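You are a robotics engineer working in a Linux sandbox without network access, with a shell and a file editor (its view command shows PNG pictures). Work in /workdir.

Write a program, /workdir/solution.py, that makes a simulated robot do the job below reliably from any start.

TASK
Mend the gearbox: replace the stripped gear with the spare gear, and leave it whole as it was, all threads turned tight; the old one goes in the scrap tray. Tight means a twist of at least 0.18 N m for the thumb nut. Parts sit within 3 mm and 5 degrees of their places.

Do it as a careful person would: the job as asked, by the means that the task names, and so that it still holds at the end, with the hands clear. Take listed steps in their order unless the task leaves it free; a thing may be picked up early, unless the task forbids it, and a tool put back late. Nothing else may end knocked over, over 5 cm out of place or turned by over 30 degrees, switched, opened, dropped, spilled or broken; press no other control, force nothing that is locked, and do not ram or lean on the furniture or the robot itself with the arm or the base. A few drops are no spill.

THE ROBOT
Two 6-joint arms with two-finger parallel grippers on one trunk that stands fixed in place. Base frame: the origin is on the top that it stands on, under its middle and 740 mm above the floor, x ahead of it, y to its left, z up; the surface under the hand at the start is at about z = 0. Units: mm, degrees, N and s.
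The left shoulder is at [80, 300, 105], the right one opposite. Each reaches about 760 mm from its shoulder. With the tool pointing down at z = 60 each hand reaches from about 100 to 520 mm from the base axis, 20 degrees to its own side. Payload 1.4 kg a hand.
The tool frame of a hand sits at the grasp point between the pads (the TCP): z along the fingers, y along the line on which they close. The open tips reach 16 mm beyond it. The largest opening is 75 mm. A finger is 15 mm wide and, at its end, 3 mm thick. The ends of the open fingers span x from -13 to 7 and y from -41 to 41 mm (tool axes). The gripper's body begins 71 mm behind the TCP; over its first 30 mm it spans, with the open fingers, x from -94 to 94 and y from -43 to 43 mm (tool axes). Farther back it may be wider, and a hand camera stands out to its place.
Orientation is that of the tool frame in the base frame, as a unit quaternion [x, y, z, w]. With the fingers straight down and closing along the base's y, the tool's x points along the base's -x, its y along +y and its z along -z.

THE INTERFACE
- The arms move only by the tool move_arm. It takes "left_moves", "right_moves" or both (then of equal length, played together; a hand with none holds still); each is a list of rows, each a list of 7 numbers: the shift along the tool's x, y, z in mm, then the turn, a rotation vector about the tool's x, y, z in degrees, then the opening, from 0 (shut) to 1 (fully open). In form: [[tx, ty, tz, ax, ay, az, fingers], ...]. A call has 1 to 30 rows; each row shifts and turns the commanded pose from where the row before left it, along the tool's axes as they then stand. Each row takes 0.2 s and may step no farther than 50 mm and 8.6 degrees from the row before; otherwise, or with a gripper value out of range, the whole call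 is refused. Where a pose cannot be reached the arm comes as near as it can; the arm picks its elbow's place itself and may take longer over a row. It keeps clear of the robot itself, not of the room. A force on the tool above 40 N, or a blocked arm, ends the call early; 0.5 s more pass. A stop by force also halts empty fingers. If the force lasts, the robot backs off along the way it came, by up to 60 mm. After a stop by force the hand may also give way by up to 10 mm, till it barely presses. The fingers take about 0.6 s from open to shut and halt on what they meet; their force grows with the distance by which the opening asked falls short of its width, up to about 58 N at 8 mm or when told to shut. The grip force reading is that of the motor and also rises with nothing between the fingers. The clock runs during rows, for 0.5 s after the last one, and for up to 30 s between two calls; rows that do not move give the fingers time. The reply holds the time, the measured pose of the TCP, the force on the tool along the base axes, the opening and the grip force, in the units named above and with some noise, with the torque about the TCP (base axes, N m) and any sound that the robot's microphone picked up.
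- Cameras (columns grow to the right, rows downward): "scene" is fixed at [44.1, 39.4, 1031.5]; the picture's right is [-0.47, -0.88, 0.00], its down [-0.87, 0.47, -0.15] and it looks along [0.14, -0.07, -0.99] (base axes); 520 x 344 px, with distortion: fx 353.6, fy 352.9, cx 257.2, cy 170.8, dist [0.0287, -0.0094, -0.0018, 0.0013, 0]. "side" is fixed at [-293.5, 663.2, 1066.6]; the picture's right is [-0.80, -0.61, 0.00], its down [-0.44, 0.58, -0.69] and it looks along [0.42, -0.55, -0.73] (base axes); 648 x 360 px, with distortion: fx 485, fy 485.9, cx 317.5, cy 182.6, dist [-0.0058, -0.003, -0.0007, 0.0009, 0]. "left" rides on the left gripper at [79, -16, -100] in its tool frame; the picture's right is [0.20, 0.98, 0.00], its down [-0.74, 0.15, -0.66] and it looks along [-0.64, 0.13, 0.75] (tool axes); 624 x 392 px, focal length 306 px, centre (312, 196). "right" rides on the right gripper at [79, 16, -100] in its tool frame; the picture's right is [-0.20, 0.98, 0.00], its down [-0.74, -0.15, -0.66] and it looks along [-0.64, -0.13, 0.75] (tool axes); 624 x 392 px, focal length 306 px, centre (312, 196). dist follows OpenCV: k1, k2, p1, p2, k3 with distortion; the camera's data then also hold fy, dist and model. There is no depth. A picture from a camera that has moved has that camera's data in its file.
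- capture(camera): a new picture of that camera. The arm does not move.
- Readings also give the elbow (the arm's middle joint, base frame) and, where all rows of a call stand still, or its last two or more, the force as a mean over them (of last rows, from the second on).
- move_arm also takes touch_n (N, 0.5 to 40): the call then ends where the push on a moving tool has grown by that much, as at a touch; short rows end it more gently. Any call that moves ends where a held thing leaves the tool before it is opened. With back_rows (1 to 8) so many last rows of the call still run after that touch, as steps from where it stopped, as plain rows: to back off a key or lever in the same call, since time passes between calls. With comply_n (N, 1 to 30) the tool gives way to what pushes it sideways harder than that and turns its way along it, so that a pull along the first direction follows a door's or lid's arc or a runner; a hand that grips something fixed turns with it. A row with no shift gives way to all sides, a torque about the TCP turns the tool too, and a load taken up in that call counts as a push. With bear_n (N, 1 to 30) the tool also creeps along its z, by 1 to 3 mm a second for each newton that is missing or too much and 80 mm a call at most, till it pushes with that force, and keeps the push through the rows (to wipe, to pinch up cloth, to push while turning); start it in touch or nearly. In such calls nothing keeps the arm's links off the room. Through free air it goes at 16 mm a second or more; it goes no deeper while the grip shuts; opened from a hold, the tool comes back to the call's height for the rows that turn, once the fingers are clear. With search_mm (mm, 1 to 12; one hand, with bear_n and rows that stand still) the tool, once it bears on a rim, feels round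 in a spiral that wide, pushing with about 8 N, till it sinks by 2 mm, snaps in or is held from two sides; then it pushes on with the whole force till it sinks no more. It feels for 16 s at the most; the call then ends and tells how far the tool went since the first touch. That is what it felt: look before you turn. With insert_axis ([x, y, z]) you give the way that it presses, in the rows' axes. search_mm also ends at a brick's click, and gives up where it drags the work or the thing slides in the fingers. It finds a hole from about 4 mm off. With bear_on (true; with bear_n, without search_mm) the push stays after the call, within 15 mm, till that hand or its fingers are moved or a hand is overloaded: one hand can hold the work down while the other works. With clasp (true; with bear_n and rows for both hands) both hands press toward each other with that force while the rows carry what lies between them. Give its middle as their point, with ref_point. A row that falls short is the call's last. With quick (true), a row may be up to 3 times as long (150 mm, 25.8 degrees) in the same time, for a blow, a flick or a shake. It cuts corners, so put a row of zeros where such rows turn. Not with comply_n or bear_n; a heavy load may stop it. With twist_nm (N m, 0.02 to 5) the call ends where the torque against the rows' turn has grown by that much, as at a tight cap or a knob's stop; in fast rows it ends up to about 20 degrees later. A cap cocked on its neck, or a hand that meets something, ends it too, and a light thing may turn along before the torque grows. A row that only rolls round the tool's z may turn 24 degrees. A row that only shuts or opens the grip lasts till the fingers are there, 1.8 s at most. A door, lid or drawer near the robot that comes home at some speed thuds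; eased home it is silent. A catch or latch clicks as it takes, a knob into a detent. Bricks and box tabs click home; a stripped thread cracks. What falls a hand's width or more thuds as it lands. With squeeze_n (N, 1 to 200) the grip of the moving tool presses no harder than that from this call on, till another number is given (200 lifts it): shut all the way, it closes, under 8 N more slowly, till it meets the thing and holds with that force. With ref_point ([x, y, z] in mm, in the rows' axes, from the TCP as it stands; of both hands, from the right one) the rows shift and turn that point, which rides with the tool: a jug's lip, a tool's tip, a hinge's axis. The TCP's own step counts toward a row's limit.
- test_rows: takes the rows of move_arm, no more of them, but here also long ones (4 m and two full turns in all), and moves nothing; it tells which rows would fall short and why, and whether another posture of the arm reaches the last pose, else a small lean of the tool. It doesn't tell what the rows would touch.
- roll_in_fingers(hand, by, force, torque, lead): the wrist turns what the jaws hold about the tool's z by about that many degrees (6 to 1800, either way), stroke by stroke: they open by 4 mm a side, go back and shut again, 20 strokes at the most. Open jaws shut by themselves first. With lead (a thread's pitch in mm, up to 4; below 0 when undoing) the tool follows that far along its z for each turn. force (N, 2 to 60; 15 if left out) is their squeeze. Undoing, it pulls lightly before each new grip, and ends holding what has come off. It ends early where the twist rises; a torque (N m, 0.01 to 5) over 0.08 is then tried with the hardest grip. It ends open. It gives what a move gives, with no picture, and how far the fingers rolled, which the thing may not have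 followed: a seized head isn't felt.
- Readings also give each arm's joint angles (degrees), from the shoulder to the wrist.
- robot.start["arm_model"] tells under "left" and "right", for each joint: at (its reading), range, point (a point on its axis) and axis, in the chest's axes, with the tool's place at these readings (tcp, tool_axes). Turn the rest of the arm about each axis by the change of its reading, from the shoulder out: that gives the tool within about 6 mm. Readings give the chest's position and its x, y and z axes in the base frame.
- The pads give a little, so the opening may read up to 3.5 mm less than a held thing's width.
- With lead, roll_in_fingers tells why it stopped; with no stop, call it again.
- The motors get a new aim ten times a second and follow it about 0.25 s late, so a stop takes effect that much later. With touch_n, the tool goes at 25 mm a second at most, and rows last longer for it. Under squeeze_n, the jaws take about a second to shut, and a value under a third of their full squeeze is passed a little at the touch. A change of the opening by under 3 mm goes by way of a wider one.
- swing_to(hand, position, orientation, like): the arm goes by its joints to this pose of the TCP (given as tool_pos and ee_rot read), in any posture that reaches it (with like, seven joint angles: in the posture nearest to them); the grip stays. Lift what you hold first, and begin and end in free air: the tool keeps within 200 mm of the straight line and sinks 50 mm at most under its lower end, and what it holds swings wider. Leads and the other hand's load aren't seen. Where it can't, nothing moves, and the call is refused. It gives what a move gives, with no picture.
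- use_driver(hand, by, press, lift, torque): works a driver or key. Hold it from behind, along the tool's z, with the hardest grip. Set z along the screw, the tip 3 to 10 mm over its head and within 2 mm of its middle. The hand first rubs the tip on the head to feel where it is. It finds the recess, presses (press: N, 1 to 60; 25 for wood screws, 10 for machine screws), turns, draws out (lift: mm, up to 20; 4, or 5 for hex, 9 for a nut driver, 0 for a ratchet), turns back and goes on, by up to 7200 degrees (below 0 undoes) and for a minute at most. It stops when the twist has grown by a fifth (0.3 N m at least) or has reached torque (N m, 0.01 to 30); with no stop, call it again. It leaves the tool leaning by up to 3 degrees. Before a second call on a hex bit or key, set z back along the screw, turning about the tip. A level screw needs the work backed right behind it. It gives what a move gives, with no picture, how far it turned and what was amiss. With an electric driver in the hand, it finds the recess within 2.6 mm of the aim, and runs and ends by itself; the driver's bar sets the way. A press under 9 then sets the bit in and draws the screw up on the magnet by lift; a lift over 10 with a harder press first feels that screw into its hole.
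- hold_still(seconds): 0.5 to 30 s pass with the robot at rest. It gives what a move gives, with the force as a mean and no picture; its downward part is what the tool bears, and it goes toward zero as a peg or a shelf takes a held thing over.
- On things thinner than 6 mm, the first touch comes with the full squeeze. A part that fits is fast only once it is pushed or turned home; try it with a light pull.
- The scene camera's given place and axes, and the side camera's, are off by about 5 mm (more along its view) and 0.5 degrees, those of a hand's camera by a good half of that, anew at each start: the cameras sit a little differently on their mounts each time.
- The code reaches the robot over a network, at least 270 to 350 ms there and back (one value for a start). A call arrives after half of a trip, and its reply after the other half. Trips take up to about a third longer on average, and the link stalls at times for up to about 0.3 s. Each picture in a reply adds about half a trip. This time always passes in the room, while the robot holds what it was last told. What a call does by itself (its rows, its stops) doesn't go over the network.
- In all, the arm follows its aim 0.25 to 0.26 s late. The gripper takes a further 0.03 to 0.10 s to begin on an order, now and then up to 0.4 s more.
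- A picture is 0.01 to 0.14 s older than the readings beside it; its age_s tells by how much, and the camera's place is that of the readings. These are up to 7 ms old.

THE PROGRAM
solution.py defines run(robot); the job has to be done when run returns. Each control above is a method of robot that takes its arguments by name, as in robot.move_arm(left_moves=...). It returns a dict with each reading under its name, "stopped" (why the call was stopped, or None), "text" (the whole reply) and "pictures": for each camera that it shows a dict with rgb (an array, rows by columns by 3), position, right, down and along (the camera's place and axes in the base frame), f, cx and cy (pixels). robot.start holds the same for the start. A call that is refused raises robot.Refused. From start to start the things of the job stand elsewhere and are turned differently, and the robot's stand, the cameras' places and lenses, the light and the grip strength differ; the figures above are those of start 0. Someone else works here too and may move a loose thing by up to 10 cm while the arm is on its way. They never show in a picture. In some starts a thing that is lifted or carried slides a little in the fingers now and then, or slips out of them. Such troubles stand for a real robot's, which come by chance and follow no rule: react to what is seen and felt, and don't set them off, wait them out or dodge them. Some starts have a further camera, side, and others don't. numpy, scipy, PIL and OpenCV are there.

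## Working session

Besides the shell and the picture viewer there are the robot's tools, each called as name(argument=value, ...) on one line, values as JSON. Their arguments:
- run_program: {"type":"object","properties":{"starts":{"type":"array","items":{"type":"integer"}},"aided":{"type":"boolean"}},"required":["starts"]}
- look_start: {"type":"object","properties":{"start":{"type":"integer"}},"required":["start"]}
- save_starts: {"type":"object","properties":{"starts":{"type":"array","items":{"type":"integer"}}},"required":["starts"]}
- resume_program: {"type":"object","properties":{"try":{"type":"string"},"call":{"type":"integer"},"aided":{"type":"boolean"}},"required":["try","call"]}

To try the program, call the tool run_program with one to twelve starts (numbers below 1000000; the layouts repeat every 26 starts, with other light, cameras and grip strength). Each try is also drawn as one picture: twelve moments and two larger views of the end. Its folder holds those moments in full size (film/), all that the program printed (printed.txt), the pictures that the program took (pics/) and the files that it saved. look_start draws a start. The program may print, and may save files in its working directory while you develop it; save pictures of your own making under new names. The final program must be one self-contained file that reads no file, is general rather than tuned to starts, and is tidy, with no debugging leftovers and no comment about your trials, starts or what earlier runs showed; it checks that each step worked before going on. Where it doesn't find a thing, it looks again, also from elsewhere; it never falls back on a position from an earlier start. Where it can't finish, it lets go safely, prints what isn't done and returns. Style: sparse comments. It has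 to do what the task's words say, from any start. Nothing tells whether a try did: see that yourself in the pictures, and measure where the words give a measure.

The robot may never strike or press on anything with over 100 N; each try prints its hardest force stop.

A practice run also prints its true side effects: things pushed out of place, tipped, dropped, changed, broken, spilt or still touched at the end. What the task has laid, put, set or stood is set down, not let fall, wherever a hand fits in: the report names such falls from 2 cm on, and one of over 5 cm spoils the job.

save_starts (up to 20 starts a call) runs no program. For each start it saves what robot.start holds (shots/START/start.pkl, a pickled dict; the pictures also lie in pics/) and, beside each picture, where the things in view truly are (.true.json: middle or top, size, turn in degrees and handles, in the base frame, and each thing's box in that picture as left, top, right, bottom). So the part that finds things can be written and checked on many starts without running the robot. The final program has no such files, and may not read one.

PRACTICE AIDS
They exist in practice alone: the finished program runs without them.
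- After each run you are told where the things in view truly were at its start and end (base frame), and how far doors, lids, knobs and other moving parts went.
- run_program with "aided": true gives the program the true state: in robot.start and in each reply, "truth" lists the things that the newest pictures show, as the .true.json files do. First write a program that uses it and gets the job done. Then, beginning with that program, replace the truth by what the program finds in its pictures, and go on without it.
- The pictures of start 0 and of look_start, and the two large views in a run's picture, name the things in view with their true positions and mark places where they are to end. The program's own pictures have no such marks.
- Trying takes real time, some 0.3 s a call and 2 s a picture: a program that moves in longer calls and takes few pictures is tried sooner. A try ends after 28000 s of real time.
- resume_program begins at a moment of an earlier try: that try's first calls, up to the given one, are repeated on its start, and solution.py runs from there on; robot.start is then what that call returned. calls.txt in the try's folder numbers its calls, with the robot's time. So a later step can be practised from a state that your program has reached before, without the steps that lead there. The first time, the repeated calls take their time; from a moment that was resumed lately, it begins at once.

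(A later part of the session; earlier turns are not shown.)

```bash
cd /workdir && cat src/a_geo.py src/c_hand.py
```

```text
"""Replace the stripped gear of the gearbox. Units are mm, degrees and N; poses are 4x4 matrices."""
from contextlib import suppress
from functools import lru_cache
from itertools import combinations, cycle, islice, product

import cv2
import numpy as np
from scipy.ndimage import maximum_filter1d
from scipy.spatial.transform import Rotation

inv, norm = np.linalg.inv, np.linalg.norm


class Trouble(Exception):
    """A step cannot be finished."""


class OutOfReach(Trouble):
    pass


# ---------------------------------------------------------------- geometry

def rot(vector):
    return cv2.Rodrigues(np.radians(np.array(vector, float)))[0]


def rotvec(R):
    return Rotation.from_matrix(R).as_rotvec(degrees=True)


def pose(position=(0, 0, 0), R=None):
    T = np.eye(4)
    T[:3, 3] = position
    if R is not None:
        T[:3, :3] = R
    return T


def delta(x):
    return pose(x[:3], rot(x[3:]))


def spin(angle):
    return pose(R=rot([0, 0, angle]))


def raised(T, height):
    return pose([0, 0, height]) @ T


def apply(T, X):
    return np.asarray(X, float) @ T[:3, :3].T + T[:3, 3]


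def gap(A, B):
    """Shift and turn, in base axes, that take pose A to pose B."""
    return np.r_[B[:3, 3] - A[:3, 3], rotvec(B[:3, :3] @ A[:3, :3].T)]


def nudged(T, x):
    return pose(T[:3, 3] + x[:3], rot(x[3:]) @ T[:3, :3])


def swivel(A, B):
    """Poses from A on that lead to B in small turns."""
    way = gap(A, B)
    return [nudged(A, share * way) for share in np.linspace(0, 1, int(norm(way[3:]) / 12), endpoint=False)]


def bearing(v):
    return np.degrees(np.arctan2(v[1], v[0]))


def wrap(angle, period=360):
    return (angle + period / 2) % period - period / 2


def slant(T):
    return np.degrees(np.arccos(np.clip(T[2, 2], -1, 1)))


def circle(count, start=0):
    angle = np.radians(start + np.arange(count) * 360 / count)
    return np.c_[np.cos(angle), np.sin(angle)]


DOWN = pose(R=np.diag([-1., 1, -1]))


def refine(residual, x, sigma, weight=1, scale=None, rounds=4):
    """Gauss-Newton with a zero-mean prior; with a scale, large residuals count less."""
    for _ in range(rounds):
        r = residual(x)
        J = np.stack([(residual(x + .01 * e) - r) / .01 for e in np.eye(len(x))], 1)
        w = weight * np.ones(len(r))
        if scale:
            w /= (1 + (r / scale) ** 2) ** 2 * 4 * scale ** 2
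        H = J.T @ (J * w[:, None]) + np.diag(1 / sigma ** 2)
        x = x - np.linalg.solve(H, J.T @ (w * r) + x / sigma ** 2)
    return x, H


def climb(score, T, moves):
    """Improve the pose by these moves and their opposites. Returns the best score and its pose."""
    best, moves = score(T), [*moves, *map(inv, moves)]
    for _ in range(4):
        before = best
        for move in moves:
            value = score(T @ move)
            if value > best:
                best, T = value, T @ move
        if best == before:
            break
    return best, T


JOINTS = [0, 1, 3, 4, 5, 6]


class Kinematics:
    def __init__(self, start, side):
        model, chest = start['arm_model'][side], np.array(start['chest position'])
        self.zero, self.limits = np.array(model['at'])[JOINTS], np.array(model['range'])[JOINTS]
        self.points = np.array(model['point'])[JOINTS] + chest
        self.axes = np.array(model['axis'])[JOINTS]
        self.axes /= norm(self.axes, axis=1)[:, None]
        self.tool = pose(model['tcp'] + chest, Rotation.from_matrix(np.array(model['tool_axes']).T).as_matrix())

    def chain(self, q):
        T, axes, points = np.eye(4), [], []
        for axis, point, angle in zip(self.axes, self.points, q - self.zero):
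            axes.append(T[:3, :3] @ axis)
            points.append(apply(T, point))
            R = rot(axis * angle)
            T = T @ pose(point - R @ point, R)
        return T @ self.tool, np.array(axes), np.array(points)

    def forward(self, q):
        return self.chain(q)[0]

    def inverse(self, goal, q):
        """Joint angles near q for the pose, or None."""
        for _ in range(30):
            T, axes, points = self.chain(q)
            error = gap(T, goal)
            if np.abs(error).max() < 1e-3:
                return q
            J = np.vstack([np.radians(np.cross(axes, T[:3, 3] - points).T), axes.T])
            step = np.linalg.solve(J.T @ J + 1e-4 * np.eye(6), J.T @ error)
            q = q + step * min(1, 20 / np.abs(step).max())
        return None

    def margin(self, q):
        return -99 if q is None else np.minimum(q - self.limits[:, 0], self.limits[:, 1] - q).min()


# ---------------------------------------------------------------- one arm

TRAVEL_HEIGHT, REST_RADIUS, SWING_RADIUS = 145, 130, 370


class Hand:
    """An arm that is steered in true coordinates; the error of its readings is learnt from pictures."""

    def __init__(self, robot, side):
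        self.robot, self.side, self.reply = robot, side, robot.start
        self.kin = Kinematics(robot.start, side)
        self.base = self.kin.points[0, :2]
        self.command, self.opening, self.lag = self.read, 1., np.zeros(6)
        sign = 1 if side == 'right' else -1
        self.mount = given_pose(dict(position=[79, 16 * sign, -100], right=[-.2030 * sign, .9792, 0],
                                     down=[-.7386, -.1531 * sign, -.6565], along=[-.6428, -.1333 * sign, .7543]))
        self.errors, self.sightings, self.local = np.zeros(15), [], np.zeros(6)
        self.outward, self.table, self.held, self.hold, self.span = -sign, None, None, None, 0

    def reading(self, name):
        return self.reply[f'{self.side}_{name}']

    @property
    def width(self):
        return self.reading('width')

    @property
    def read(self):
        return pose(self.reading('tool_pos'), Rotation.from_quat(self.reading('ee_rot')).as_matrix())

    def joints(self, T):
        rough = np.array(self.reading('joint angles'))[JOINTS]
        q = self.kin.inverse(T, rough)
        return rough if q is None else q

    def model(self, q, errors):
        """The true tool pose, given offsets of the joints, of the arm's base and of the tool."""
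        return pose(errors[6:9]) @ self.kin.forward(q + errors[:6]) @ delta(errors[9:])

    def leftover(self, T):
        """What the model missed at the last sighting; it holds only nearby."""
        if not self.sightings:
            return np.zeros(6)
        return self.local * np.exp(-(norm(T[:3, 3] - self.sightings[-1][1][:3, 3]) / 80) ** 2)

    @property
    def tool(self):
        T = self.model(self.joints(self.read), self.errors)
        return nudged(T, self.leftover(T))

    def learn(self, T, information):
        """Take in that the tool is truly at T."""
        q, spread = self.joints(self.read), inv(information) + np.diag([.5, .5, .5, .15, .15, .15]) ** 2
        rest = [s for s in self.sightings if np.abs(s[0] - q).max() > 3]
        self.sightings = rest[-24:] + [(q, T, np.linalg.cholesky(inv(spread)).T)]

        def residual(errors):
            misses = [(weight, inv(self.model(joints, errors)) @ true) for joints, true, weight in self.sightings]
            return np.concatenate([weight @ gap(pose(), miss) for weight, miss in misses])
        self.errors, _ = refine(residual, self.errors, np.array([3] * 6 + [10] * 3 + [1, 1, 2, .3, .3, .3]), rounds=2)
        self.local = gap(self.model(q, self.errors), T)

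    def azimuth(self, position):
        return bearing(position[:2] - self.base)

    def heading(self, T):
        """Yaw of the tool against the arm's plane; at 0 the camera is on the side of the arm's base."""
        return wrap(bearing(T[:2, 1]) - 90 - self.azimuth(T[:3, 3]))

    def solve(self, T):
        """The joint readings at which the tool is truly at T, or None."""
        T = pose(-self.errors[6:9]) @ nudged(T, -self.leftover(T)) @ inv(delta(self.errors[9:]))
        senses = self.kin.axes[:, 2]
        seed = np.array([senses[0] * self.azimuth(T[:3, 3]), 20, 90, 70, 90, senses[5] * self.heading(T)])
        q = self.kin.inverse(T, seed)
        return None if q is None else q - self.errors[:6]

    def upright(self, position, heading):
        return pose(position) @ spin(self.azimuth(position) + heading) @ DOWN

    def around(self, radius, azimuth, heading=0, height=TRAVEL_HEIGHT):
        return self.upright(np.r_[self.base + radius * circle(1, azimuth)[0], height], heading)

    def stance(self, T):
        """T, leaning outward as far as the wrist's range requires, and the joint readings for it."""
        axis = circle(1, self.azimuth(T[:3, 3]) - 90)[0]
        for lean in (*range(8), *range(8, 64, 2)):
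            leaned = nudged(T, np.r_[0, 0, 0, axis * lean, 0])
            q = self.solve(leaned)
            if self.kin.margin(q) > 1:
                return leaned, q
        raise OutOfReach(f'the {self.side} arm does not reach {np.round(T[:3, 3])}')

    def attains(self, T):
        return self.kin.margin(self.solve(T)) > 3

    def reaches(self, T):
        """Whether the arm gets down to T from above, with some room to spare, without meeting the robot itself."""
        around = [pose([*shift, -3]) @ T for shift in 4 * circle(4)]
        try:
            way = [self.command] + [self.kin.forward(self.stance(E)[1] + self.lag) for E in (raised(T, 100), *around)]
        except OutOfReach:
            return False
        rows = [[*np.round(gap(pose(), inv(A) @ B), 1).tolist(), 1] for A, B in zip(way, way[1:])]
        return 'fall short' not in self.robot.test_rows(**{f'{self.side}_moves': rows})['text']

    def play(self, aims, opening=None, **options):
        """One row for each set of joint angles. Returns why the arm stopped early, or None."""
        self.opening = self.opening if opening is None else opening
        for first in range(0, len(aims), 30):
            rows, command = [], self.command
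            for q in aims[first:first + 30]:
                row = np.round(gap(pose(), inv(command) @ self.kin.forward(q)), 1)
                command = command @ delta(row)
                rows.append([*row.tolist(), float(self.opening)])
            try:
                self.reply = self.robot.move_arm(**{f'{self.side}_moves': rows}, **options)
            except self.robot.Refused as refusal:
                raise Trouble(f'a move was refused: {refusal}')
            short = 'out of reach' in self.reply['text']
            self.command = self.read if short or self.reply['stopped'] else command
            if self.held and self.width < self.span / 3:
                part, self.held = self.held, None
                part.pose = pose([*self.tool[:2, 3], 0])
                raise Trouble(f'the {part.name} slipped out of the fingers')
            if short and norm(gap(self.read, command)[:3]) > 8:
                raise OutOfReach(f'the {self.side} arm does not get to {np.round(command[:3, 3])}')
            if self.reply['stopped']:
                return self.reply['stopped']
        return None

    def through(self, waypoints, opening=None, step=30, turn=7, **options):
        """Go through these joint angles in rows of at most step mm and turn degrees."""
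        aims = [self.joints(self.command)]
        for q in waypoints:
            start = aims[-1]
            way = gap(self.kin.forward(start), self.kin.forward(q))
            count = int(max(norm(way[:3]) / step, norm(way[3:]) / turn, np.abs(q - start).max() / turn)) + 1
            aims += [start + (q - start) * (i + 1) / count for i in range(count)]
        return self.play(aims[1:], opening, **options)

    def move(self, *poses, **options):
        return self.through([self.stance(T)[1] + self.lag for T in poses], **options)

    def grip(self, width, **options):
        self.play([self.joints(self.command)], min(1, width / 75), **options)

    def correct(self, T, gain=1., **options):
        """Shift the command by what the tool still lacks to T."""
        change = self.stance(T)[1] - self.joints(self.read)
        return self.through([self.joints(self.command) + gain * change], **options)

    def strain(self):
        """How far the command lies below the tool; the arm presses with about 1.3 N for each mm."""
        return self.read[2, 3] - self.command[2, 3]

    def miss(self, T, points=((0, 0, 15), (10, 0, -15))):
        """How far these points of the tool are from their places at T; height counts half."""
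        return norm((apply(self.tool, points) - apply(T, points)) * [1, 1, .5], axis=1).max()

    def settle(self, T, tolerance, tries=7, **where):
        """Work the tool against the joints' friction to T, in free air."""
        for attempt in range(tries):
            if self.miss(T, **where) < tolerance * (1 + attempt / 10):
                break
            if self.correct(T, .8 if attempt else 1, step=10):
                break
        lag = self.joints(self.command) - self.joints(self.read)
        self.lag += .25 * (np.clip(lag, self.lag - 1, self.lag + 1) - self.lag)
        return self.miss(T, **where)

    def route(self, A, B):
        """Upright poses at travel height that lead round the arm's base from A to B; wide swings keep close to the base."""
        stops = [np.array([norm(T[:2, 3] - self.base), self.azimuth(T[:3, 3]), np.clip(self.heading(T), -112, 112)])
                 for T in (A, B)]
        if abs(stops[1][1] - stops[0][1]) > 15:
            stops[1:1] = [np.r_[min(stop[0], SWING_RADIUS), stop[1:]] for stop in stops]
        places = [stops[0]]
        for a, b in zip(stops, stops[1:]):
            count = int(np.ceil(max(np.abs(b - a) / [24, 24 * 57 / max(a[0], b[0]), 13])))
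            places += list(np.linspace(a, b, count + 1)[1:])
        return [self.around(*place) for place in places]

    def follow(self, way, **options):
        stopped = self.move(*way, **options)
        if stopped:
            raise Trouble(f'the {self.side} arm was stopped on its way: {stopped}')

    def travel(self, T, **options):
        self.follow([*self.route(self.tool, T), T], **options)

    def draw_in(self):
        self.travel(self.around(REST_RADIUS, self.azimuth(self.tool[:3, 3])))

    def rest(self, beside=None):
        """Fold the arm and swing it aside; to a point near its base it turns its flank."""
        swing = 70
        if beside is not None and norm(beside - self.base) < 300:
            swing = np.clip(self.outward * self.azimuth(beside) + 90, 0, swing)
        goal = self.around(REST_RADIUS, swing * self.outward)
        if self.miss(goal) > 10:
            self.draw_in()
            self.travel(goal)

    def look(self, fingers=False):
        view = View(self.robot.capture(camera=self.side)['pictures'][self.side], self.tool @ self.mount, self.table)
        if not fingers:
            view.hide_hand(self.mount, self.width)
        return view

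    def check_camera(self):
        """Learn how the camera sits on the gripper, and the table's tint in it."""
        for azimuth in (0, 25, -25):
            self.travel(self.around(REST_RADIUS, azimuth * self.outward), opening=1)
            view = self.look(fingers=True)
            match = view.fit_mount(self.mount, self.width)
            if match.share > .8:
                self.mount, self.table = self.mount @ delta(match.x), view.table_tint()
                return
        raise Trouble(f'the {self.side} camera does not show the fingers')
```

```bash
cd /workdir && cat src/b_vis.py
```

```text
# ---------------------------------------------------------------- models of the things

TABLE, BLUE, DARK, BRASS, STEEL, WHITE, HOLE, OTHER = range(8)
BLUENESS = np.array([-.15, 1, .25, -1, .15, 0, np.nan, np.nan])


class Solid:
    """An upright cylinder of radius a or, with b, a slab of half sides a and b with round corners."""

    def __init__(self, stuff, z0, z1, x, a, b=None, corner=None, hole=0, edges=True):
        self.round = b is None
        b, corner = (a, a) if self.round else (b, corner)
        self.stuff, self.z0, self.z1, self.hole, self.edges = stuff, z0, z1, hole, edges
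        self.centre, self.radius, self.halves = np.array([x, 0.]), corner, (a, b)
        flat = np.array([a - corner, b - corner])
        sides = circle(24)
        self.normals = np.vstack([np.c_[sides, np.zeros(24)], [[0, 0, 1], [0, 0, -1]]])
        self.offsets = np.r_[sides @ self.centre + np.abs(sides) @ flat + corner, z1, -z0]
        count = 4 * max(4, int(corner))
        outward = [circle(count, 180 / count)[:count if corner > 1 else 0]]
        rim = [np.sign(outward[0]) * flat + corner * outward[0]]
        for axis, half, length in ((np.array([0, 1]), b, flat[0]), (np.array([1, 0]), a, flat[1])):
            along = np.linspace(-length, length, int(length / 1.5) + 2)[1:-1, None] * axis[::-1]
            for sign in (1, -1):
                rim.append(along + sign * half * axis)
                outward.append(np.tile(sign * axis, (len(along), 1)))
        self.rim, self.outward = np.vstack(rim) + self.centre, np.vstack(outward)
        self.corners = np.array([[*point, z] for z in (z0, z1) for point in self.rim[::2]])
        self.mouths = [np.c_[self.centre + hole * circle(10), np.full(10, z)] for z in (z0, z1)]

    def lines(self, eye):
        """Points on the edges as seen from the eye, and the edges' directions there."""
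        def level(points, outward, z):
            return np.c_[points, np.full(len(points), z), -outward[:, 1], outward[:, 0], np.zeros(len(points))]
        rows = [level(self.rim, self.outward, z) for z in (self.z1, self.z0)]
        if self.round:
            towards = eye[:2] - self.centre
            spread = np.degrees(np.arccos(min(1, self.radius / norm(towards))))
            for angle in (bearing(towards) + spread, bearing(towards) - spread):
                x, y = self.centre + self.radius * circle(1, angle)[0]
                rows.append([[x, y, z, 0, 0, 1] for z in np.linspace(self.z0, self.z1, 8)[1:-1]])
        if self.hole:
            rows.append(level(self.centre + self.hole * circle(12), circle(12), self.z1))
        return np.vstack(rows)

    def grasps(self):
        """Frames midway between opposite faces, y across them, and the widths there."""
        middle, (a, b) = pose([*self.centre, (self.z0 + self.z1) / 2]), self.halves
        if self.round:
            return [(middle @ spin(angle), 2 * a) for angle in range(0, 360, 15)]
        across = [(middle @ spin(angle) @ pose([x * a, 0, 0]), 2 * b) for x in (-.84, -.5, .5, .84) for angle in (0, 180)]
        return across + [(T @ pose([0, b / 2, 0], rot([angle, 0, 0])), self.z1 - self.z0) for T, _ in across for angle in (-90, 90)]

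    def contains(self, points):
        return (points @ self.normals.T < self.offsets).all(1).any()

    def hit(self, eye, rays):
        rate = rays @ self.normals.T
        t = (self.offsets - self.normals @ eye) / np.where(np.abs(rate) < 1e-9, 1e-9, rate)
        enter, leave = np.where(rate < 0, t, -np.inf).max(1), np.where(rate >= 0, t, np.inf).min(1)
        enter = np.where((enter < leave) & (enter > 0), enter, np.inf)
        stuff = np.full(len(rays), self.stuff)
        if self.hole:
            X = eye + rays * np.minimum(enter, 1e4)[:, None]
            stuff[(norm(X[:, :2] - self.centre, axis=1) < self.hole) & (X[:, 2] > self.z1 - .01)] = HOLE
        return enter, stuff


# Gearbox frame: origin on the table under the plate's middle, x from the pinion to the output gear.
STUDS, GEAR_SHAFT, OUTPUT_SHAFT = (-72, 72), -10.75, 27.05
DECK, PLATE_SEAT, NUT_SEAT, STUD_TOP, SHAFT_TOP, TRAY_RIM = 52, 81.7, 85.5, 94, 87.5, 28


def nut_model(x=0, z=0):
    return [Solid(BRASS, z + 5.5, z + 13.6, x, 12.55, hole=3.4), Solid(OTHER, z, z + 5.5, x, 7, hole=3.4, edges=False)]


def plate_model(x=0, z=0):
    """The origin is under the bush of the gear that is to be replaced."""
    bushes = [Solid(BRASS, z + 3.8, z + 13, x + u, 8.75, hole=3.2) for u in (0, OUTPUT_SHAFT - GEAR_SHAFT)]
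    return [Solid(BLUE, z, z + 3.8, x - GEAR_SHAFT, 83.8, 13.85, 7)] + bushes


def gear_model(x=0, z=0):
    steps = ((9, 17, 23, 0), (0, 9, 11, 3.2), (17, 28, 8.5, 3.2))
    return [Solid(OTHER, z + z0, z + z1, x, radius, hole=hole, edges=False) for z0, z1, radius, hole in steps]


TEETH, ROOT, WHEEL_TOP = 30, 20.63, 17
GEAR_BORE = [Solid(WHITE, WHEEL_TOP, 28, 0, 8.5, hole=3.2), Solid(WHITE, 9, WHEEL_TOP, 0, 26, edges=False)]


def tray_model():
    return [Solid(BRASS, 0, TRAY_RIM, 0, 60, 50, 10)]


def frame_model():
    solids = [Solid(DARK, 0, 4.5, 0, 96, 40.2, .5), Solid(BLUE, 48.3, DECK, 0, 86.1, 32, 7)]
    bulk = [(DECK, 60, OUTPUT_SHAFT, 28.5), (DECK, 80, OUTPUT_SHAFT, 8), (DECK, 69, -44, 12)]
    bulk += [(DECK, SHAFT_TOP, x, 3) for x in (GEAR_SHAFT, OUTPUT_SHAFT)]
    for x in STUDS:
        bulk += [(DECK, PLATE_SEAT, x, 6), (PLATE_SEAT, STUD_TOP, x, 3)]
        solids.append(Solid(DARK, 5, 47, x, 7, 18, .5, edges=False))
    return solids + [Solid(OTHER, *shape, edges=False) for shape in bulk]


# In the tool frame, y counted from the pad: the fingers' hulls, and their outlines as the hand camera sees them.
FINGER_HULLS = [
    np.array([[8, 0, 13.5], [8, 2.3, 13.5], [3, -1.2, 14.5], [-6, -1.5, 11], [-6, 2, 11], [8, 6.8, -13], [8, 0, -13],
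              [-25, 0, -13], [-25, 7, -13]]),
    np.array([[8, 6.8, -13], [8, 0, -13], [-25, 0, -13], [-25, 7, -13], [8, 23.5, -52], [8, 25, -60], [8, 3, -60],
              [-70, 1, -62], [-70, 20, -62]])]
FINGER_OUTLINES = np.array([
    [[-40.1, .72, -28.93], [-8.81, -1.06, 7.97], [3.35, -.92, 13.78], [7.67, .09, 13.02], [7.79, 1.74, 12.76],
     [7.65, 6.52, -13.54], [7.86, 18.37, -42.18]],
    [[-40.1, .83, -28.92], [-4.46, -1.14, 10.92], [3.39, -.42, 13.61], [7.47, .11, 12.86], [7.94, 1.86, 12.83],
     [7.83, 6.6, -13.41], [7.98, 18.47, -42.15]]])


PAD = np.array([.5, 0, 7])


@lru_cache
def hand_points(width):
    """Points on the fingers, the gripper's body and the wrist, in the tool frame."""
    hulls = [(hull + [0, width / 2, 0]) * [1, k, 1] for hull in FINGER_HULLS for k in (1, -1)]
    fingers = [a + share * (b - a) for hull in hulls for a, b in combinations(hull, 2) for share in (0, .25, .5, .75, 1)]
    body = np.mgrid[-94:94:16j, -43:43:8j, -71:-101:2j].reshape(3, -1).T
    wrist = np.mgrid[-40:40:5j, -40:40:5j, -130:-220:4j].reshape(3, -1).T
    return np.vstack([np.unique(np.round(fingers), axis=0), body, wrist])


# ---------------------------------------------------------------- pictures

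def sample(image, pixels):
    count = pixels.size // 2
    grid = np.resize(pixels.astype(np.float32), (count // 512 + 1, 512, 2))
    values = cv2.remap(image, grid, None, cv2.INTER_LINEAR, borderMode=cv2.BORDER_REPLICATE)
    return values.reshape(grid.size // 2, -1)[:count].reshape(pixels.shape[:-1] + image.shape[2:])


def given_pose(picture):
    axes = np.c_[picture['right'], picture['down'], picture['along']]
    return pose(picture['position'], Rotation.from_matrix(axes).as_matrix())


GRID_STEP = 2
GRID = np.moveaxis(np.mgrid[-100:700:GRID_STEP, -700:700:GRID_STEP], 0, -1)
LEVELS = np.arange(0, 121, 3)

# Tests on log(blue / red), log(green / red) and log(brightness), each less the table's.
COLOURS = dict(
    any=lambda b, g, light: True,
    bare=lambda b, g, light: (np.abs(b) < .045) & (np.abs(g) < .028) & (light > -.7),
    white=lambda b, g, light: (b > .055) & (b < .22) & (np.abs(g - .03) < .06) & (light > -.6),
    blue=lambda b, g, light: b > .35,
    blue_and_brass=lambda b, g, light: (b > .35) | (b < -.25) & (g > .7 * b),
    red=lambda b, g, light: (g < -.4) & (g < .7 * b),
    brass=lambda b, g, light: (b < -.25) & (g > .36 * b),
    brown=lambda b, g, light: (b < -.25) & (g < .3 * b) & (g > .7 * b))


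ALIKE = dict(white=[OTHER, DARK], blue=[BLUE, DARK], brass=[BRASS, OTHER], brown=[BRASS, OTHER])


def cells(points):
    index = np.round((np.asarray(points)[..., :2] - GRID[0, 0]) / GRID_STEP).astype(int)
    return tuple(np.moveaxis(np.clip(index, 0, np.array(GRID.shape[:2]) - 1), -1, 0))


def disc(diameter):
    return cv2.getStructuringElement(cv2.MORPH_ELLIPSE, (int(diameter / GRID_STEP) | 1,) * 2)


def contours(plan):
    return cv2.findContours(plan, cv2.RETR_EXTERNAL, cv2.CHAIN_APPROX_SIMPLE)[0]


class Match:
    """A fitted model: its parameters, their information matrix, and the share of its edge points found."""

    def __init__(self, x, information=None, share=0., count=0):
        self.x, self.information, self.share, self.count, self.enough = x, information, share, count, .6

    def __bool__(self):
        return bool(self.share > self.enough and self.count >= 15)


class View:
    """A picture and its camera's pose. A scene is a list of solids with their poses in the camera's frame."""

    def __init__(self, picture, place=None, table=None):
        self.place = given_pose(picture) if place is None else place
        self.focal = np.array([picture['f'], picture.get('fy', picture['f'])])
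        self.middle = np.array([picture['cx'], picture['cy']]) - .5
        self.lens = picture.get('dist')
        self.rgb = picture['rgb'].astype(np.float32)
        r, g, b = cv2.split(cv2.GaussianBlur(self.rgb, (0, 0), .7))
        self.cues = np.dstack([np.clip((b - r) / (r + g + b + 20) / .3, -1, 1), np.log(r + g + b + 30)])
        r, g, b = np.log([r + 8, g + 8, b + 8])
        self.tint, self.table = np.dstack([b - r, g - r, (r + g + b) / 3]), table
        self.mask = np.ones(r.shape, np.uint8)
        self.mask[3:-3, 3:-3] = 0

    def pixels(self, T, X):
        Y = apply(T, X)
        p = Y[..., :2] / np.maximum(Y[..., 2:], 1)
        if self.lens is not None:
            k1, k2, p1, p2, k3 = self.lens
            r2 = np.minimum((p ** 2).sum(-1, keepdims=True), 1.5)
            p = p * (1 + r2 * (k1 + r2 * (k2 + r2 * k3)) + 2 * (p @ [[p2], [p1]])) + r2 * [p2, p1]
        return p * self.focal + self.middle

    def hidden(self, pixels):
        column, row = np.moveaxis(np.clip(np.round(pixels), 0, np.array(self.mask.shape[::-1]) - 1).astype(int), -1, 0)
        return self.mask[row, column] > 0

    def hide_hand(self, mount, width):
        half, sign = width / 2, np.sign(mount[1, 3])
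        hulls = [(hull + [0, half, 0]) * [1, k, 1] for hull in FINGER_HULLS for k in (1, -1)]
        for ys, zs in (((-half - 25, 38 - half), (-59, -80)), ((-45, half + 22), (-67, -85))):
            hulls.append([[x, sign * y, z] for x in (7, -60) for y in ys for z in zs])
        hand = np.zeros_like(self.mask)
        for hull in hulls:
            cv2.fillConvexPoly(hand, cv2.convexHull(np.round(self.pixels(inv(mount), hull)).astype(np.int32)), 1)
        hand[int(.93 * len(hand)):] = 1
        self.mask |= cv2.dilate(hand, np.ones((3, 3), np.uint8))

    def tints(self, points, z):
        """The tints of these points at this height, and whether they are in sight."""
        X = np.concatenate([points, np.full(points.shape[:-1] + (1,), z)], -1)
        p = self.pixels(inv(self.place), X)
        return sample(self.tint, p), ~self.hidden(p) & ((X - self.place[:3, 3]) @ self.place[:3, 2] > 20)

    def table_tint(self):
        """The commonest tint in front of the robot."""
        tints, seen = self.tints(np.mgrid[100:340:12, -330:330:12].reshape(2, -1).T, 0)
        tints = tints[seen]
        votes = (np.abs(tints[:, None] - tints) < [.03, .02, .5]).all(2)
        return np.median(tints[votes[votes.sum(1).argmax()]], 0)

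    def plan(self, colour, z):
        """Where on the GRID this colour is seen, were everything at this height."""
        tints, seen = self.tints(GRID, z)
        return (COLOURS[colour](*np.moveaxis(tints - self.table, -1, 0)) & seen).astype(np.uint8)

    def patches(self, colour, z, length, width, tolerance=.25):
        """Poses of the patches of about this size that show this colour and have bare table round them."""
        own, bare, found = self.plan(colour, z), self.plan('bare', z), []
        other = self.plan('any', z) - bare
        for plan, crack, neck in ((own, width / 4, 6), (own, 0, 6), (own, 0, .7 * width), (other, 0, 6), (other, 0, .7 * width)):
            joined = cv2.morphologyEx(plan, cv2.MORPH_CLOSE, disc(crack))
            cv2.drawContours(joined, contours(joined), -1, 1, cv2.FILLED)
            for contour in contours(cv2.morphologyEx(joined, cv2.MORPH_OPEN, disc(neck))):
                points = GRID[contour[:, 0, 1], contour[:, 0, 0]].astype(np.float32)
                centre, (a, b), angle = cv2.minAreaRect(points)
                a, b, angle = (a, b, angle) if a > b else (b, a, angle + 90)
                misfit = np.abs(np.log(np.array([a + GRID_STEP, b + GRID_STEP]) / [length, width])).max()
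                new = all(norm(T[:2, 3] - centre) > width / 2 for T in found)
                if new and misfit < tolerance and cv2.contourArea(points) > .55 * a * b:
                    T, ring = pose([*centre, 0]) @ spin(angle), np.c_[circle(40) * [a, b], np.zeros(40)]
                    around = cells(apply(T, ring * (.6 + 12 / np.array([a, b, 1]))))
                    within = cells(apply(T, np.vstack([ring * share for share in (.15, .3, .42)])))
                    if bare[around].mean() > .3 and own[within].mean() > .15:
                        found.append(T)
        return found

    def paint(self, canvas, T, points, value=1, corner=(0, 0)):
        """Fill the points' hull on a canvas that begins at this pixel."""
        if apply(T, points)[:, 2].min() > 5:
            p = np.clip(self.pixels(T, points) - corner, -2000, 2000)
            cv2.fillConvexPoly(canvas, cv2.convexHull(np.int32(16 * p)), value, shift=4)

    def evidence(self, colour, scene):
        """For each pixel, from 1 to -1: how much it speaks for something of this colour that is not in the scene."""
        own = cv2.medianBlur(np.uint8(COLOURS[colour](*np.moveaxis(self.tint - self.table, -1, 0))), 3) > 0
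        known, alike = np.zeros_like(self.mask), np.zeros_like(self.mask)
        for solids, T in scene:
            for solid in solids:
                self.paint(known, T, solid.corners)
                if solid.stuff in ALIKE[colour]:
                    self.paint(alike, T, solid.corners)
        alike = cv2.dilate(alike, np.ones((5, 5), np.uint8))
        return np.float32(np.where(own, 1 - .95 * alike, .6 * known - 1) * (1 - self.mask))

    def darkness(self):
        light = self.cues[..., 1]
        return np.clip((cv2.GaussianBlur(light, (0, 0), 8) - light - .1) / .15, -1, 1) * (1 - self.mask)

    def weigh(self, layers, solids, T):
        """The evidence for the solids at T, in square mm. There is a layer of it for each solid, and one for holes."""
        p, eye = self.pixels(T, np.vstack([solid.corners for solid in solids])), inv(T)[2, 3]
        (x0, y0), (x1, y1) = np.clip([p.min(0), p.max(0) + 2], 0, np.array(self.mask.shape[::-1]) - [[1], [0]]).astype(int)
        labels = np.zeros((max(y1 - y0, 1), max(x1 - x0, 1)), np.uint8)
        for label, solid in sorted(enumerate(solids, 1), key=lambda pair: -abs(pair[1].z0 + pair[1].z1 - 2 * eye)):
            self.paint(labels, T, solid.corners, label, (x0, y0))
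            if solid.hole and not solid.z0 < eye < solid.z1:
                self.paint(labels, T, solid.mouths[int(eye > solid.z0)], len(layers), (x0, y0))
        total = sum(layer[y0:, x0:][:len(labels), :labels.shape[1]][labels == label].sum() for label, layer in enumerate(layers, 1))
        return total * (apply(T, solids[0].corners)[:, 2].mean() / self.focal[0]) ** 2

    def rings(self, T, radii, z):
        """The brightness along circles round the z axis of T."""
        X = np.array([np.c_[radius * circle(84), np.full(84, z)] for radius in radii])
        return sample(self.cues[..., 1], self.pixels(inv(self.place) @ T, X))

    def cast(self, scene, pixels):
        """Depth and stuff at these pixels."""
        rays = np.c_[(pixels - self.middle) / self.focal, np.ones(len(pixels))]
        depth, stuff = np.full(len(rays), np.inf), np.full(len(rays), TABLE)
        for solids, T in scene:
            eye, turned = inv(T)[:3, 3], rays @ T[:3, :3]
            for solid in solids:
                distance, found = solid.hit(eye, turned)
                nearer = distance < depth
                depth[nearer], stuff[nearer] = distance[nearer], found[nearer]
        return depth, stuff

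    def across(self, T, lines):
        """Pixels of edge points, and the directions across the edges."""
        p = self.pixels(T, lines[:, :3])
        along = self.pixels(T, lines[:, :3] + .1 * lines[:, 3:]) - p
        return p, along[:, ::-1] * [1, -1] / (norm(along, axis=1)[:, None] + 1e-12)

    def outline(self, solids, T, others):
        """The model's edge points that are in sight, and the step in blueness or brightness due at each."""
        lines = np.vstack([solid.lines(inv(T)[:3, 3]) for solid in solids if solid.edges])
        (p, n), z = self.across(T, lines), apply(T, lines[:, :3])[:, 2]
        keep = (z > 20) & ~(self.hidden(p) | self.hidden(p + 2 * n) | self.hidden(p - 2 * n))
        lines, p, n, z = lines[keep], p[keep], n[keep], z[keep]
        depth, stuff = self.cast([(solids, T), *others], np.vstack([p + k * n for k in (0, -.6, .6, -2.5, 2.5)]))
        _, before, after, well_before, well_after = stuff.reshape(5, -1)
        change = np.nan_to_num(BLUENESS[after] - BLUENESS[before])
        step = np.c_[np.sign(change) * (np.abs(change) >= .7), np.zeros(len(p))]
        for dark, light in ((DARK, TABLE), (HOLE, BRASS), (HOLE, WHITE), (DARK, WHITE)):
            step[:, 1] += 1. * ((before == dark) & (after == light)) - ((after == dark) & (before == light))
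        keep = (depth[:len(p)] > z - 1.5) & (before == well_before) & (after == well_after) & step.any(1)
        return lines[keep], step[keep]

    def edges(self, p, n, step, reach):
        """The picture's edges nearest to these pixels, and how clear they are."""
        t = np.arange(-reach, reach + .01, .5)
        P, half = p[:, None] + t[:, None] * n[:, None], 1.25 * n[:, None]
        rise = ((sample(self.cues, P + half) - sample(self.cues, P - half)) * step[:, None]).sum(2) * ~self.hidden(P)
        best = (rise * (1 - .35 * (t / reach) ** 2)).argmax(1)
        clear = np.clip((rise[np.arange(len(p)), best] - .08) / .2, 0, 1)
        p, t = p + t[best][:, None] * n, np.arange(-3, 3.01, .25)
        colours = sample(self.rgb, p[:, None] + t[:, None] * n[:, None])
        profile = (colours * (colours[:, -7:].mean(1) - colours[:, :7].mean(1))[:, None]).sum(2)
        slope = (profile[:, 4:] - profile[:, :-4])[:, 3:-3]
        weight = np.clip(slope - .5 * slope.max(1)[:, None], 0, None)
        return p + (weight @ t[5:-5] / (weight.sum(1) + 1e-6))[:, None] * n, clear

    def roots(self, T, others, reach):
        """Like edges, for a gear's root circle: where the pattern of the teeth begins."""
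        outward = circle(TEETH)
        lines = np.c_[ROOT * outward, np.full(TEETH, WHEEL_TOP), outward[:, ::-1] * [-1, 1], np.zeros(TEETH)]
        radii = ROOT + np.arange(-reach / 2 - 1.5, reach / 2 + 1.51, .125)
        around = circle(8 * TEETH)[(8 * np.arange(TEETH)[:, None] + np.arange(-7, 8)) % (8 * TEETH)]
        X = radii[:, None, None] * around[:, None]
        P = self.pixels(T, np.concatenate([X, np.full(X.shape[:-1] + (1,), WHEEL_TOP)], -1))
        colours = sample(self.rgb, P)
        wave = np.exp(1j * np.pi / 4 * np.arange(-7, 8)) * (8 - np.abs(np.arange(-7, 8))) / 32
        strength = norm(np.einsum('krac,a->krc', colours, wave), axis=2) / (norm(colours.mean((1, 2)), axis=1) + 20)[:, None]
        rise = strength[:, 12:] - strength[:, :-12] - .5 * strength[:, :-12]
        best = rise.argmax(1)[:, None] + np.arange(13)
        slope = np.clip(np.diff(np.take_along_axis(strength, best, 1)), 0, None) ** 2 + 1e-12
        radius = (slope * (radii[best[:, 1:]] - .0625)).sum(1) / slope.sum(1)
        found = self.pixels(T, np.c_[radius[:, None] * outward, lines[:, 2]])
        depth = self.cast([([Solid(OTHER, WHEEL_TOP, 28, 0, 8.5)], T), *others], self.pixels(T, lines[:, :3]))[0]
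        keep = (depth > apply(T, lines[:, :3])[:, 2]) & ~self.hidden(P[:, len(radii) // 2 - 8::8, 2:-2][:, :4]).any((1, 2))
        return lines[keep], found[keep], np.clip((rise.max(1) - .01) / .03, 0, 1)[keep]

    def trace(self, lines, step, T, reach):
        return (lines, *self.edges(*self.across(T, lines), step, reach))

    def snap(self, trace, place, x, sigma, stages):
        """Change the pose place(x) till the model's edge points lie where trace(pose, reach) finds them."""
        for reach, scale in stages:
            lines, found, clear = trace(place(x), reach)
            if len(lines) < 10:
                return Match(x)
            n = self.across(place(x), lines)[1]

            def residual(y):
                return ((self.pixels(place(y), lines[:, :3]) - found) * n).sum(1)
            x, information = refine(residual, x, sigma, clear, scale)
        good = (np.abs(residual(x)) < 1) & (clear > .3)
        return Match(x, information, good.mean(), good.sum())

    def fit_gear(self, place, sigma, reach, others=(), tries=(np.zeros(6),)):
        def trace(T, span):
            bore = self.trace(*self.outline(GEAR_BORE, T, others), T, min(span, 4))
            return [np.concatenate(both) for both in zip(bore, self.roots(T, others, span))]
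        stages = ((reach, reach / 2), (7, 3), (5, 2), (3, 1.2), (2, .8), (2, .7))
        return max((self.snap(trace, place, x, np.array(sigma, float), stages) for x in tries), key=lambda m: m.count)

    def fit(self, solids, place, sigma, reach, others=(), tries=(np.zeros(6),)):
        """Fit the model at place(x); it may lie up to reach pixels from where one of the tries puts it."""
        sigma = np.array(sigma, float)
        lines, step = self.outline(solids, place(tries[0]), others)
        if len(lines) < 10:
            return Match(tries[0])
        lines, step = lines[::len(lines) // 200 + 1], step[::len(lines) // 200 + 1]
        cues, span = cv2.GaussianBlur(self.cues, (0, 0), 1.5), 2 * np.arange(-(reach // 2), reach // 2 + 1)
        shifts, results = np.stack(np.meshgrid(span, span), -1).reshape(-1, 1, 2), []
        for x in tries:
            p, n = self.across(place(x), lines)
            rise = ((sample(cues, p + shifts + 2.5 * n) - sample(cues, p + shifts - 2.5 * n)) * step).sum(2)
            score = (np.clip(rise, -.3, .6) * ~self.hidden(p + shifts)).mean(1)
            results.append((score.max(), x, p + shifts[score.argmax()]))
        _, x, found = max(results, key=lambda result: result[0])
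        x, _ = refine(lambda y: (self.pixels(place(y), lines[:, :3]) - found).ravel(), x, sigma, .01)
        stages = ((7, 4), (5, 2.5), (3, 1.5), (2, .8), (2, .7))
        return self.snap(lambda T, span: self.trace(*self.outline(solids, T, others), T, span), place, x, sigma, stages)

    def fit_mount(self, mount, width):
        """The hand camera's true place on the gripper, from the fingers' outlines."""
        lines, sign = [], np.sign(mount[1, 3])
        for corners, k in zip(FINGER_OUTLINES, (sign, -sign)):
            corners = (corners + [0, width / 2, 0]) * [1, k, 1]
            for a, b, count in zip(corners, corners[1:], (24, 3, 0, 2, 12, 14)):
                lines += [[*(a + (b - a) * (.08 + .84 * (i + .5) / count)), *(k * (b - a) / norm(b - a))]
                          for i in range(count)]
        lines = np.array(lines)
        shifts = np.mgrid[-6:6.1:.75, -6:6.1:.75, -14:14.1:1.5].reshape(3, -1).T
        p, n = self.pixels(pose(), apply(inv(mount), lines[:, :3]) - shifts[:, None]), self.across(inv(mount), lines)[1]
        light = cv2.GaussianBlur(self.cues[..., 1], (0, 0), 1.5)
        score = np.clip(sample(light, p + 2 * n) - sample(light, p - 2 * n), -.2, .4).mean(1)
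        step = np.tile([0, 1.], (len(lines), 1))
        return self.snap(lambda T, span: self.trace(lines, step, T, span), lambda x: inv(mount @ delta(x)),
                         np.r_[shifts[score.argmax()], 0, 0, 0], np.array([3, 3, 6, .15, .15, .15]),
                         ((5, 2), (3, 1), (2, .5)))
```

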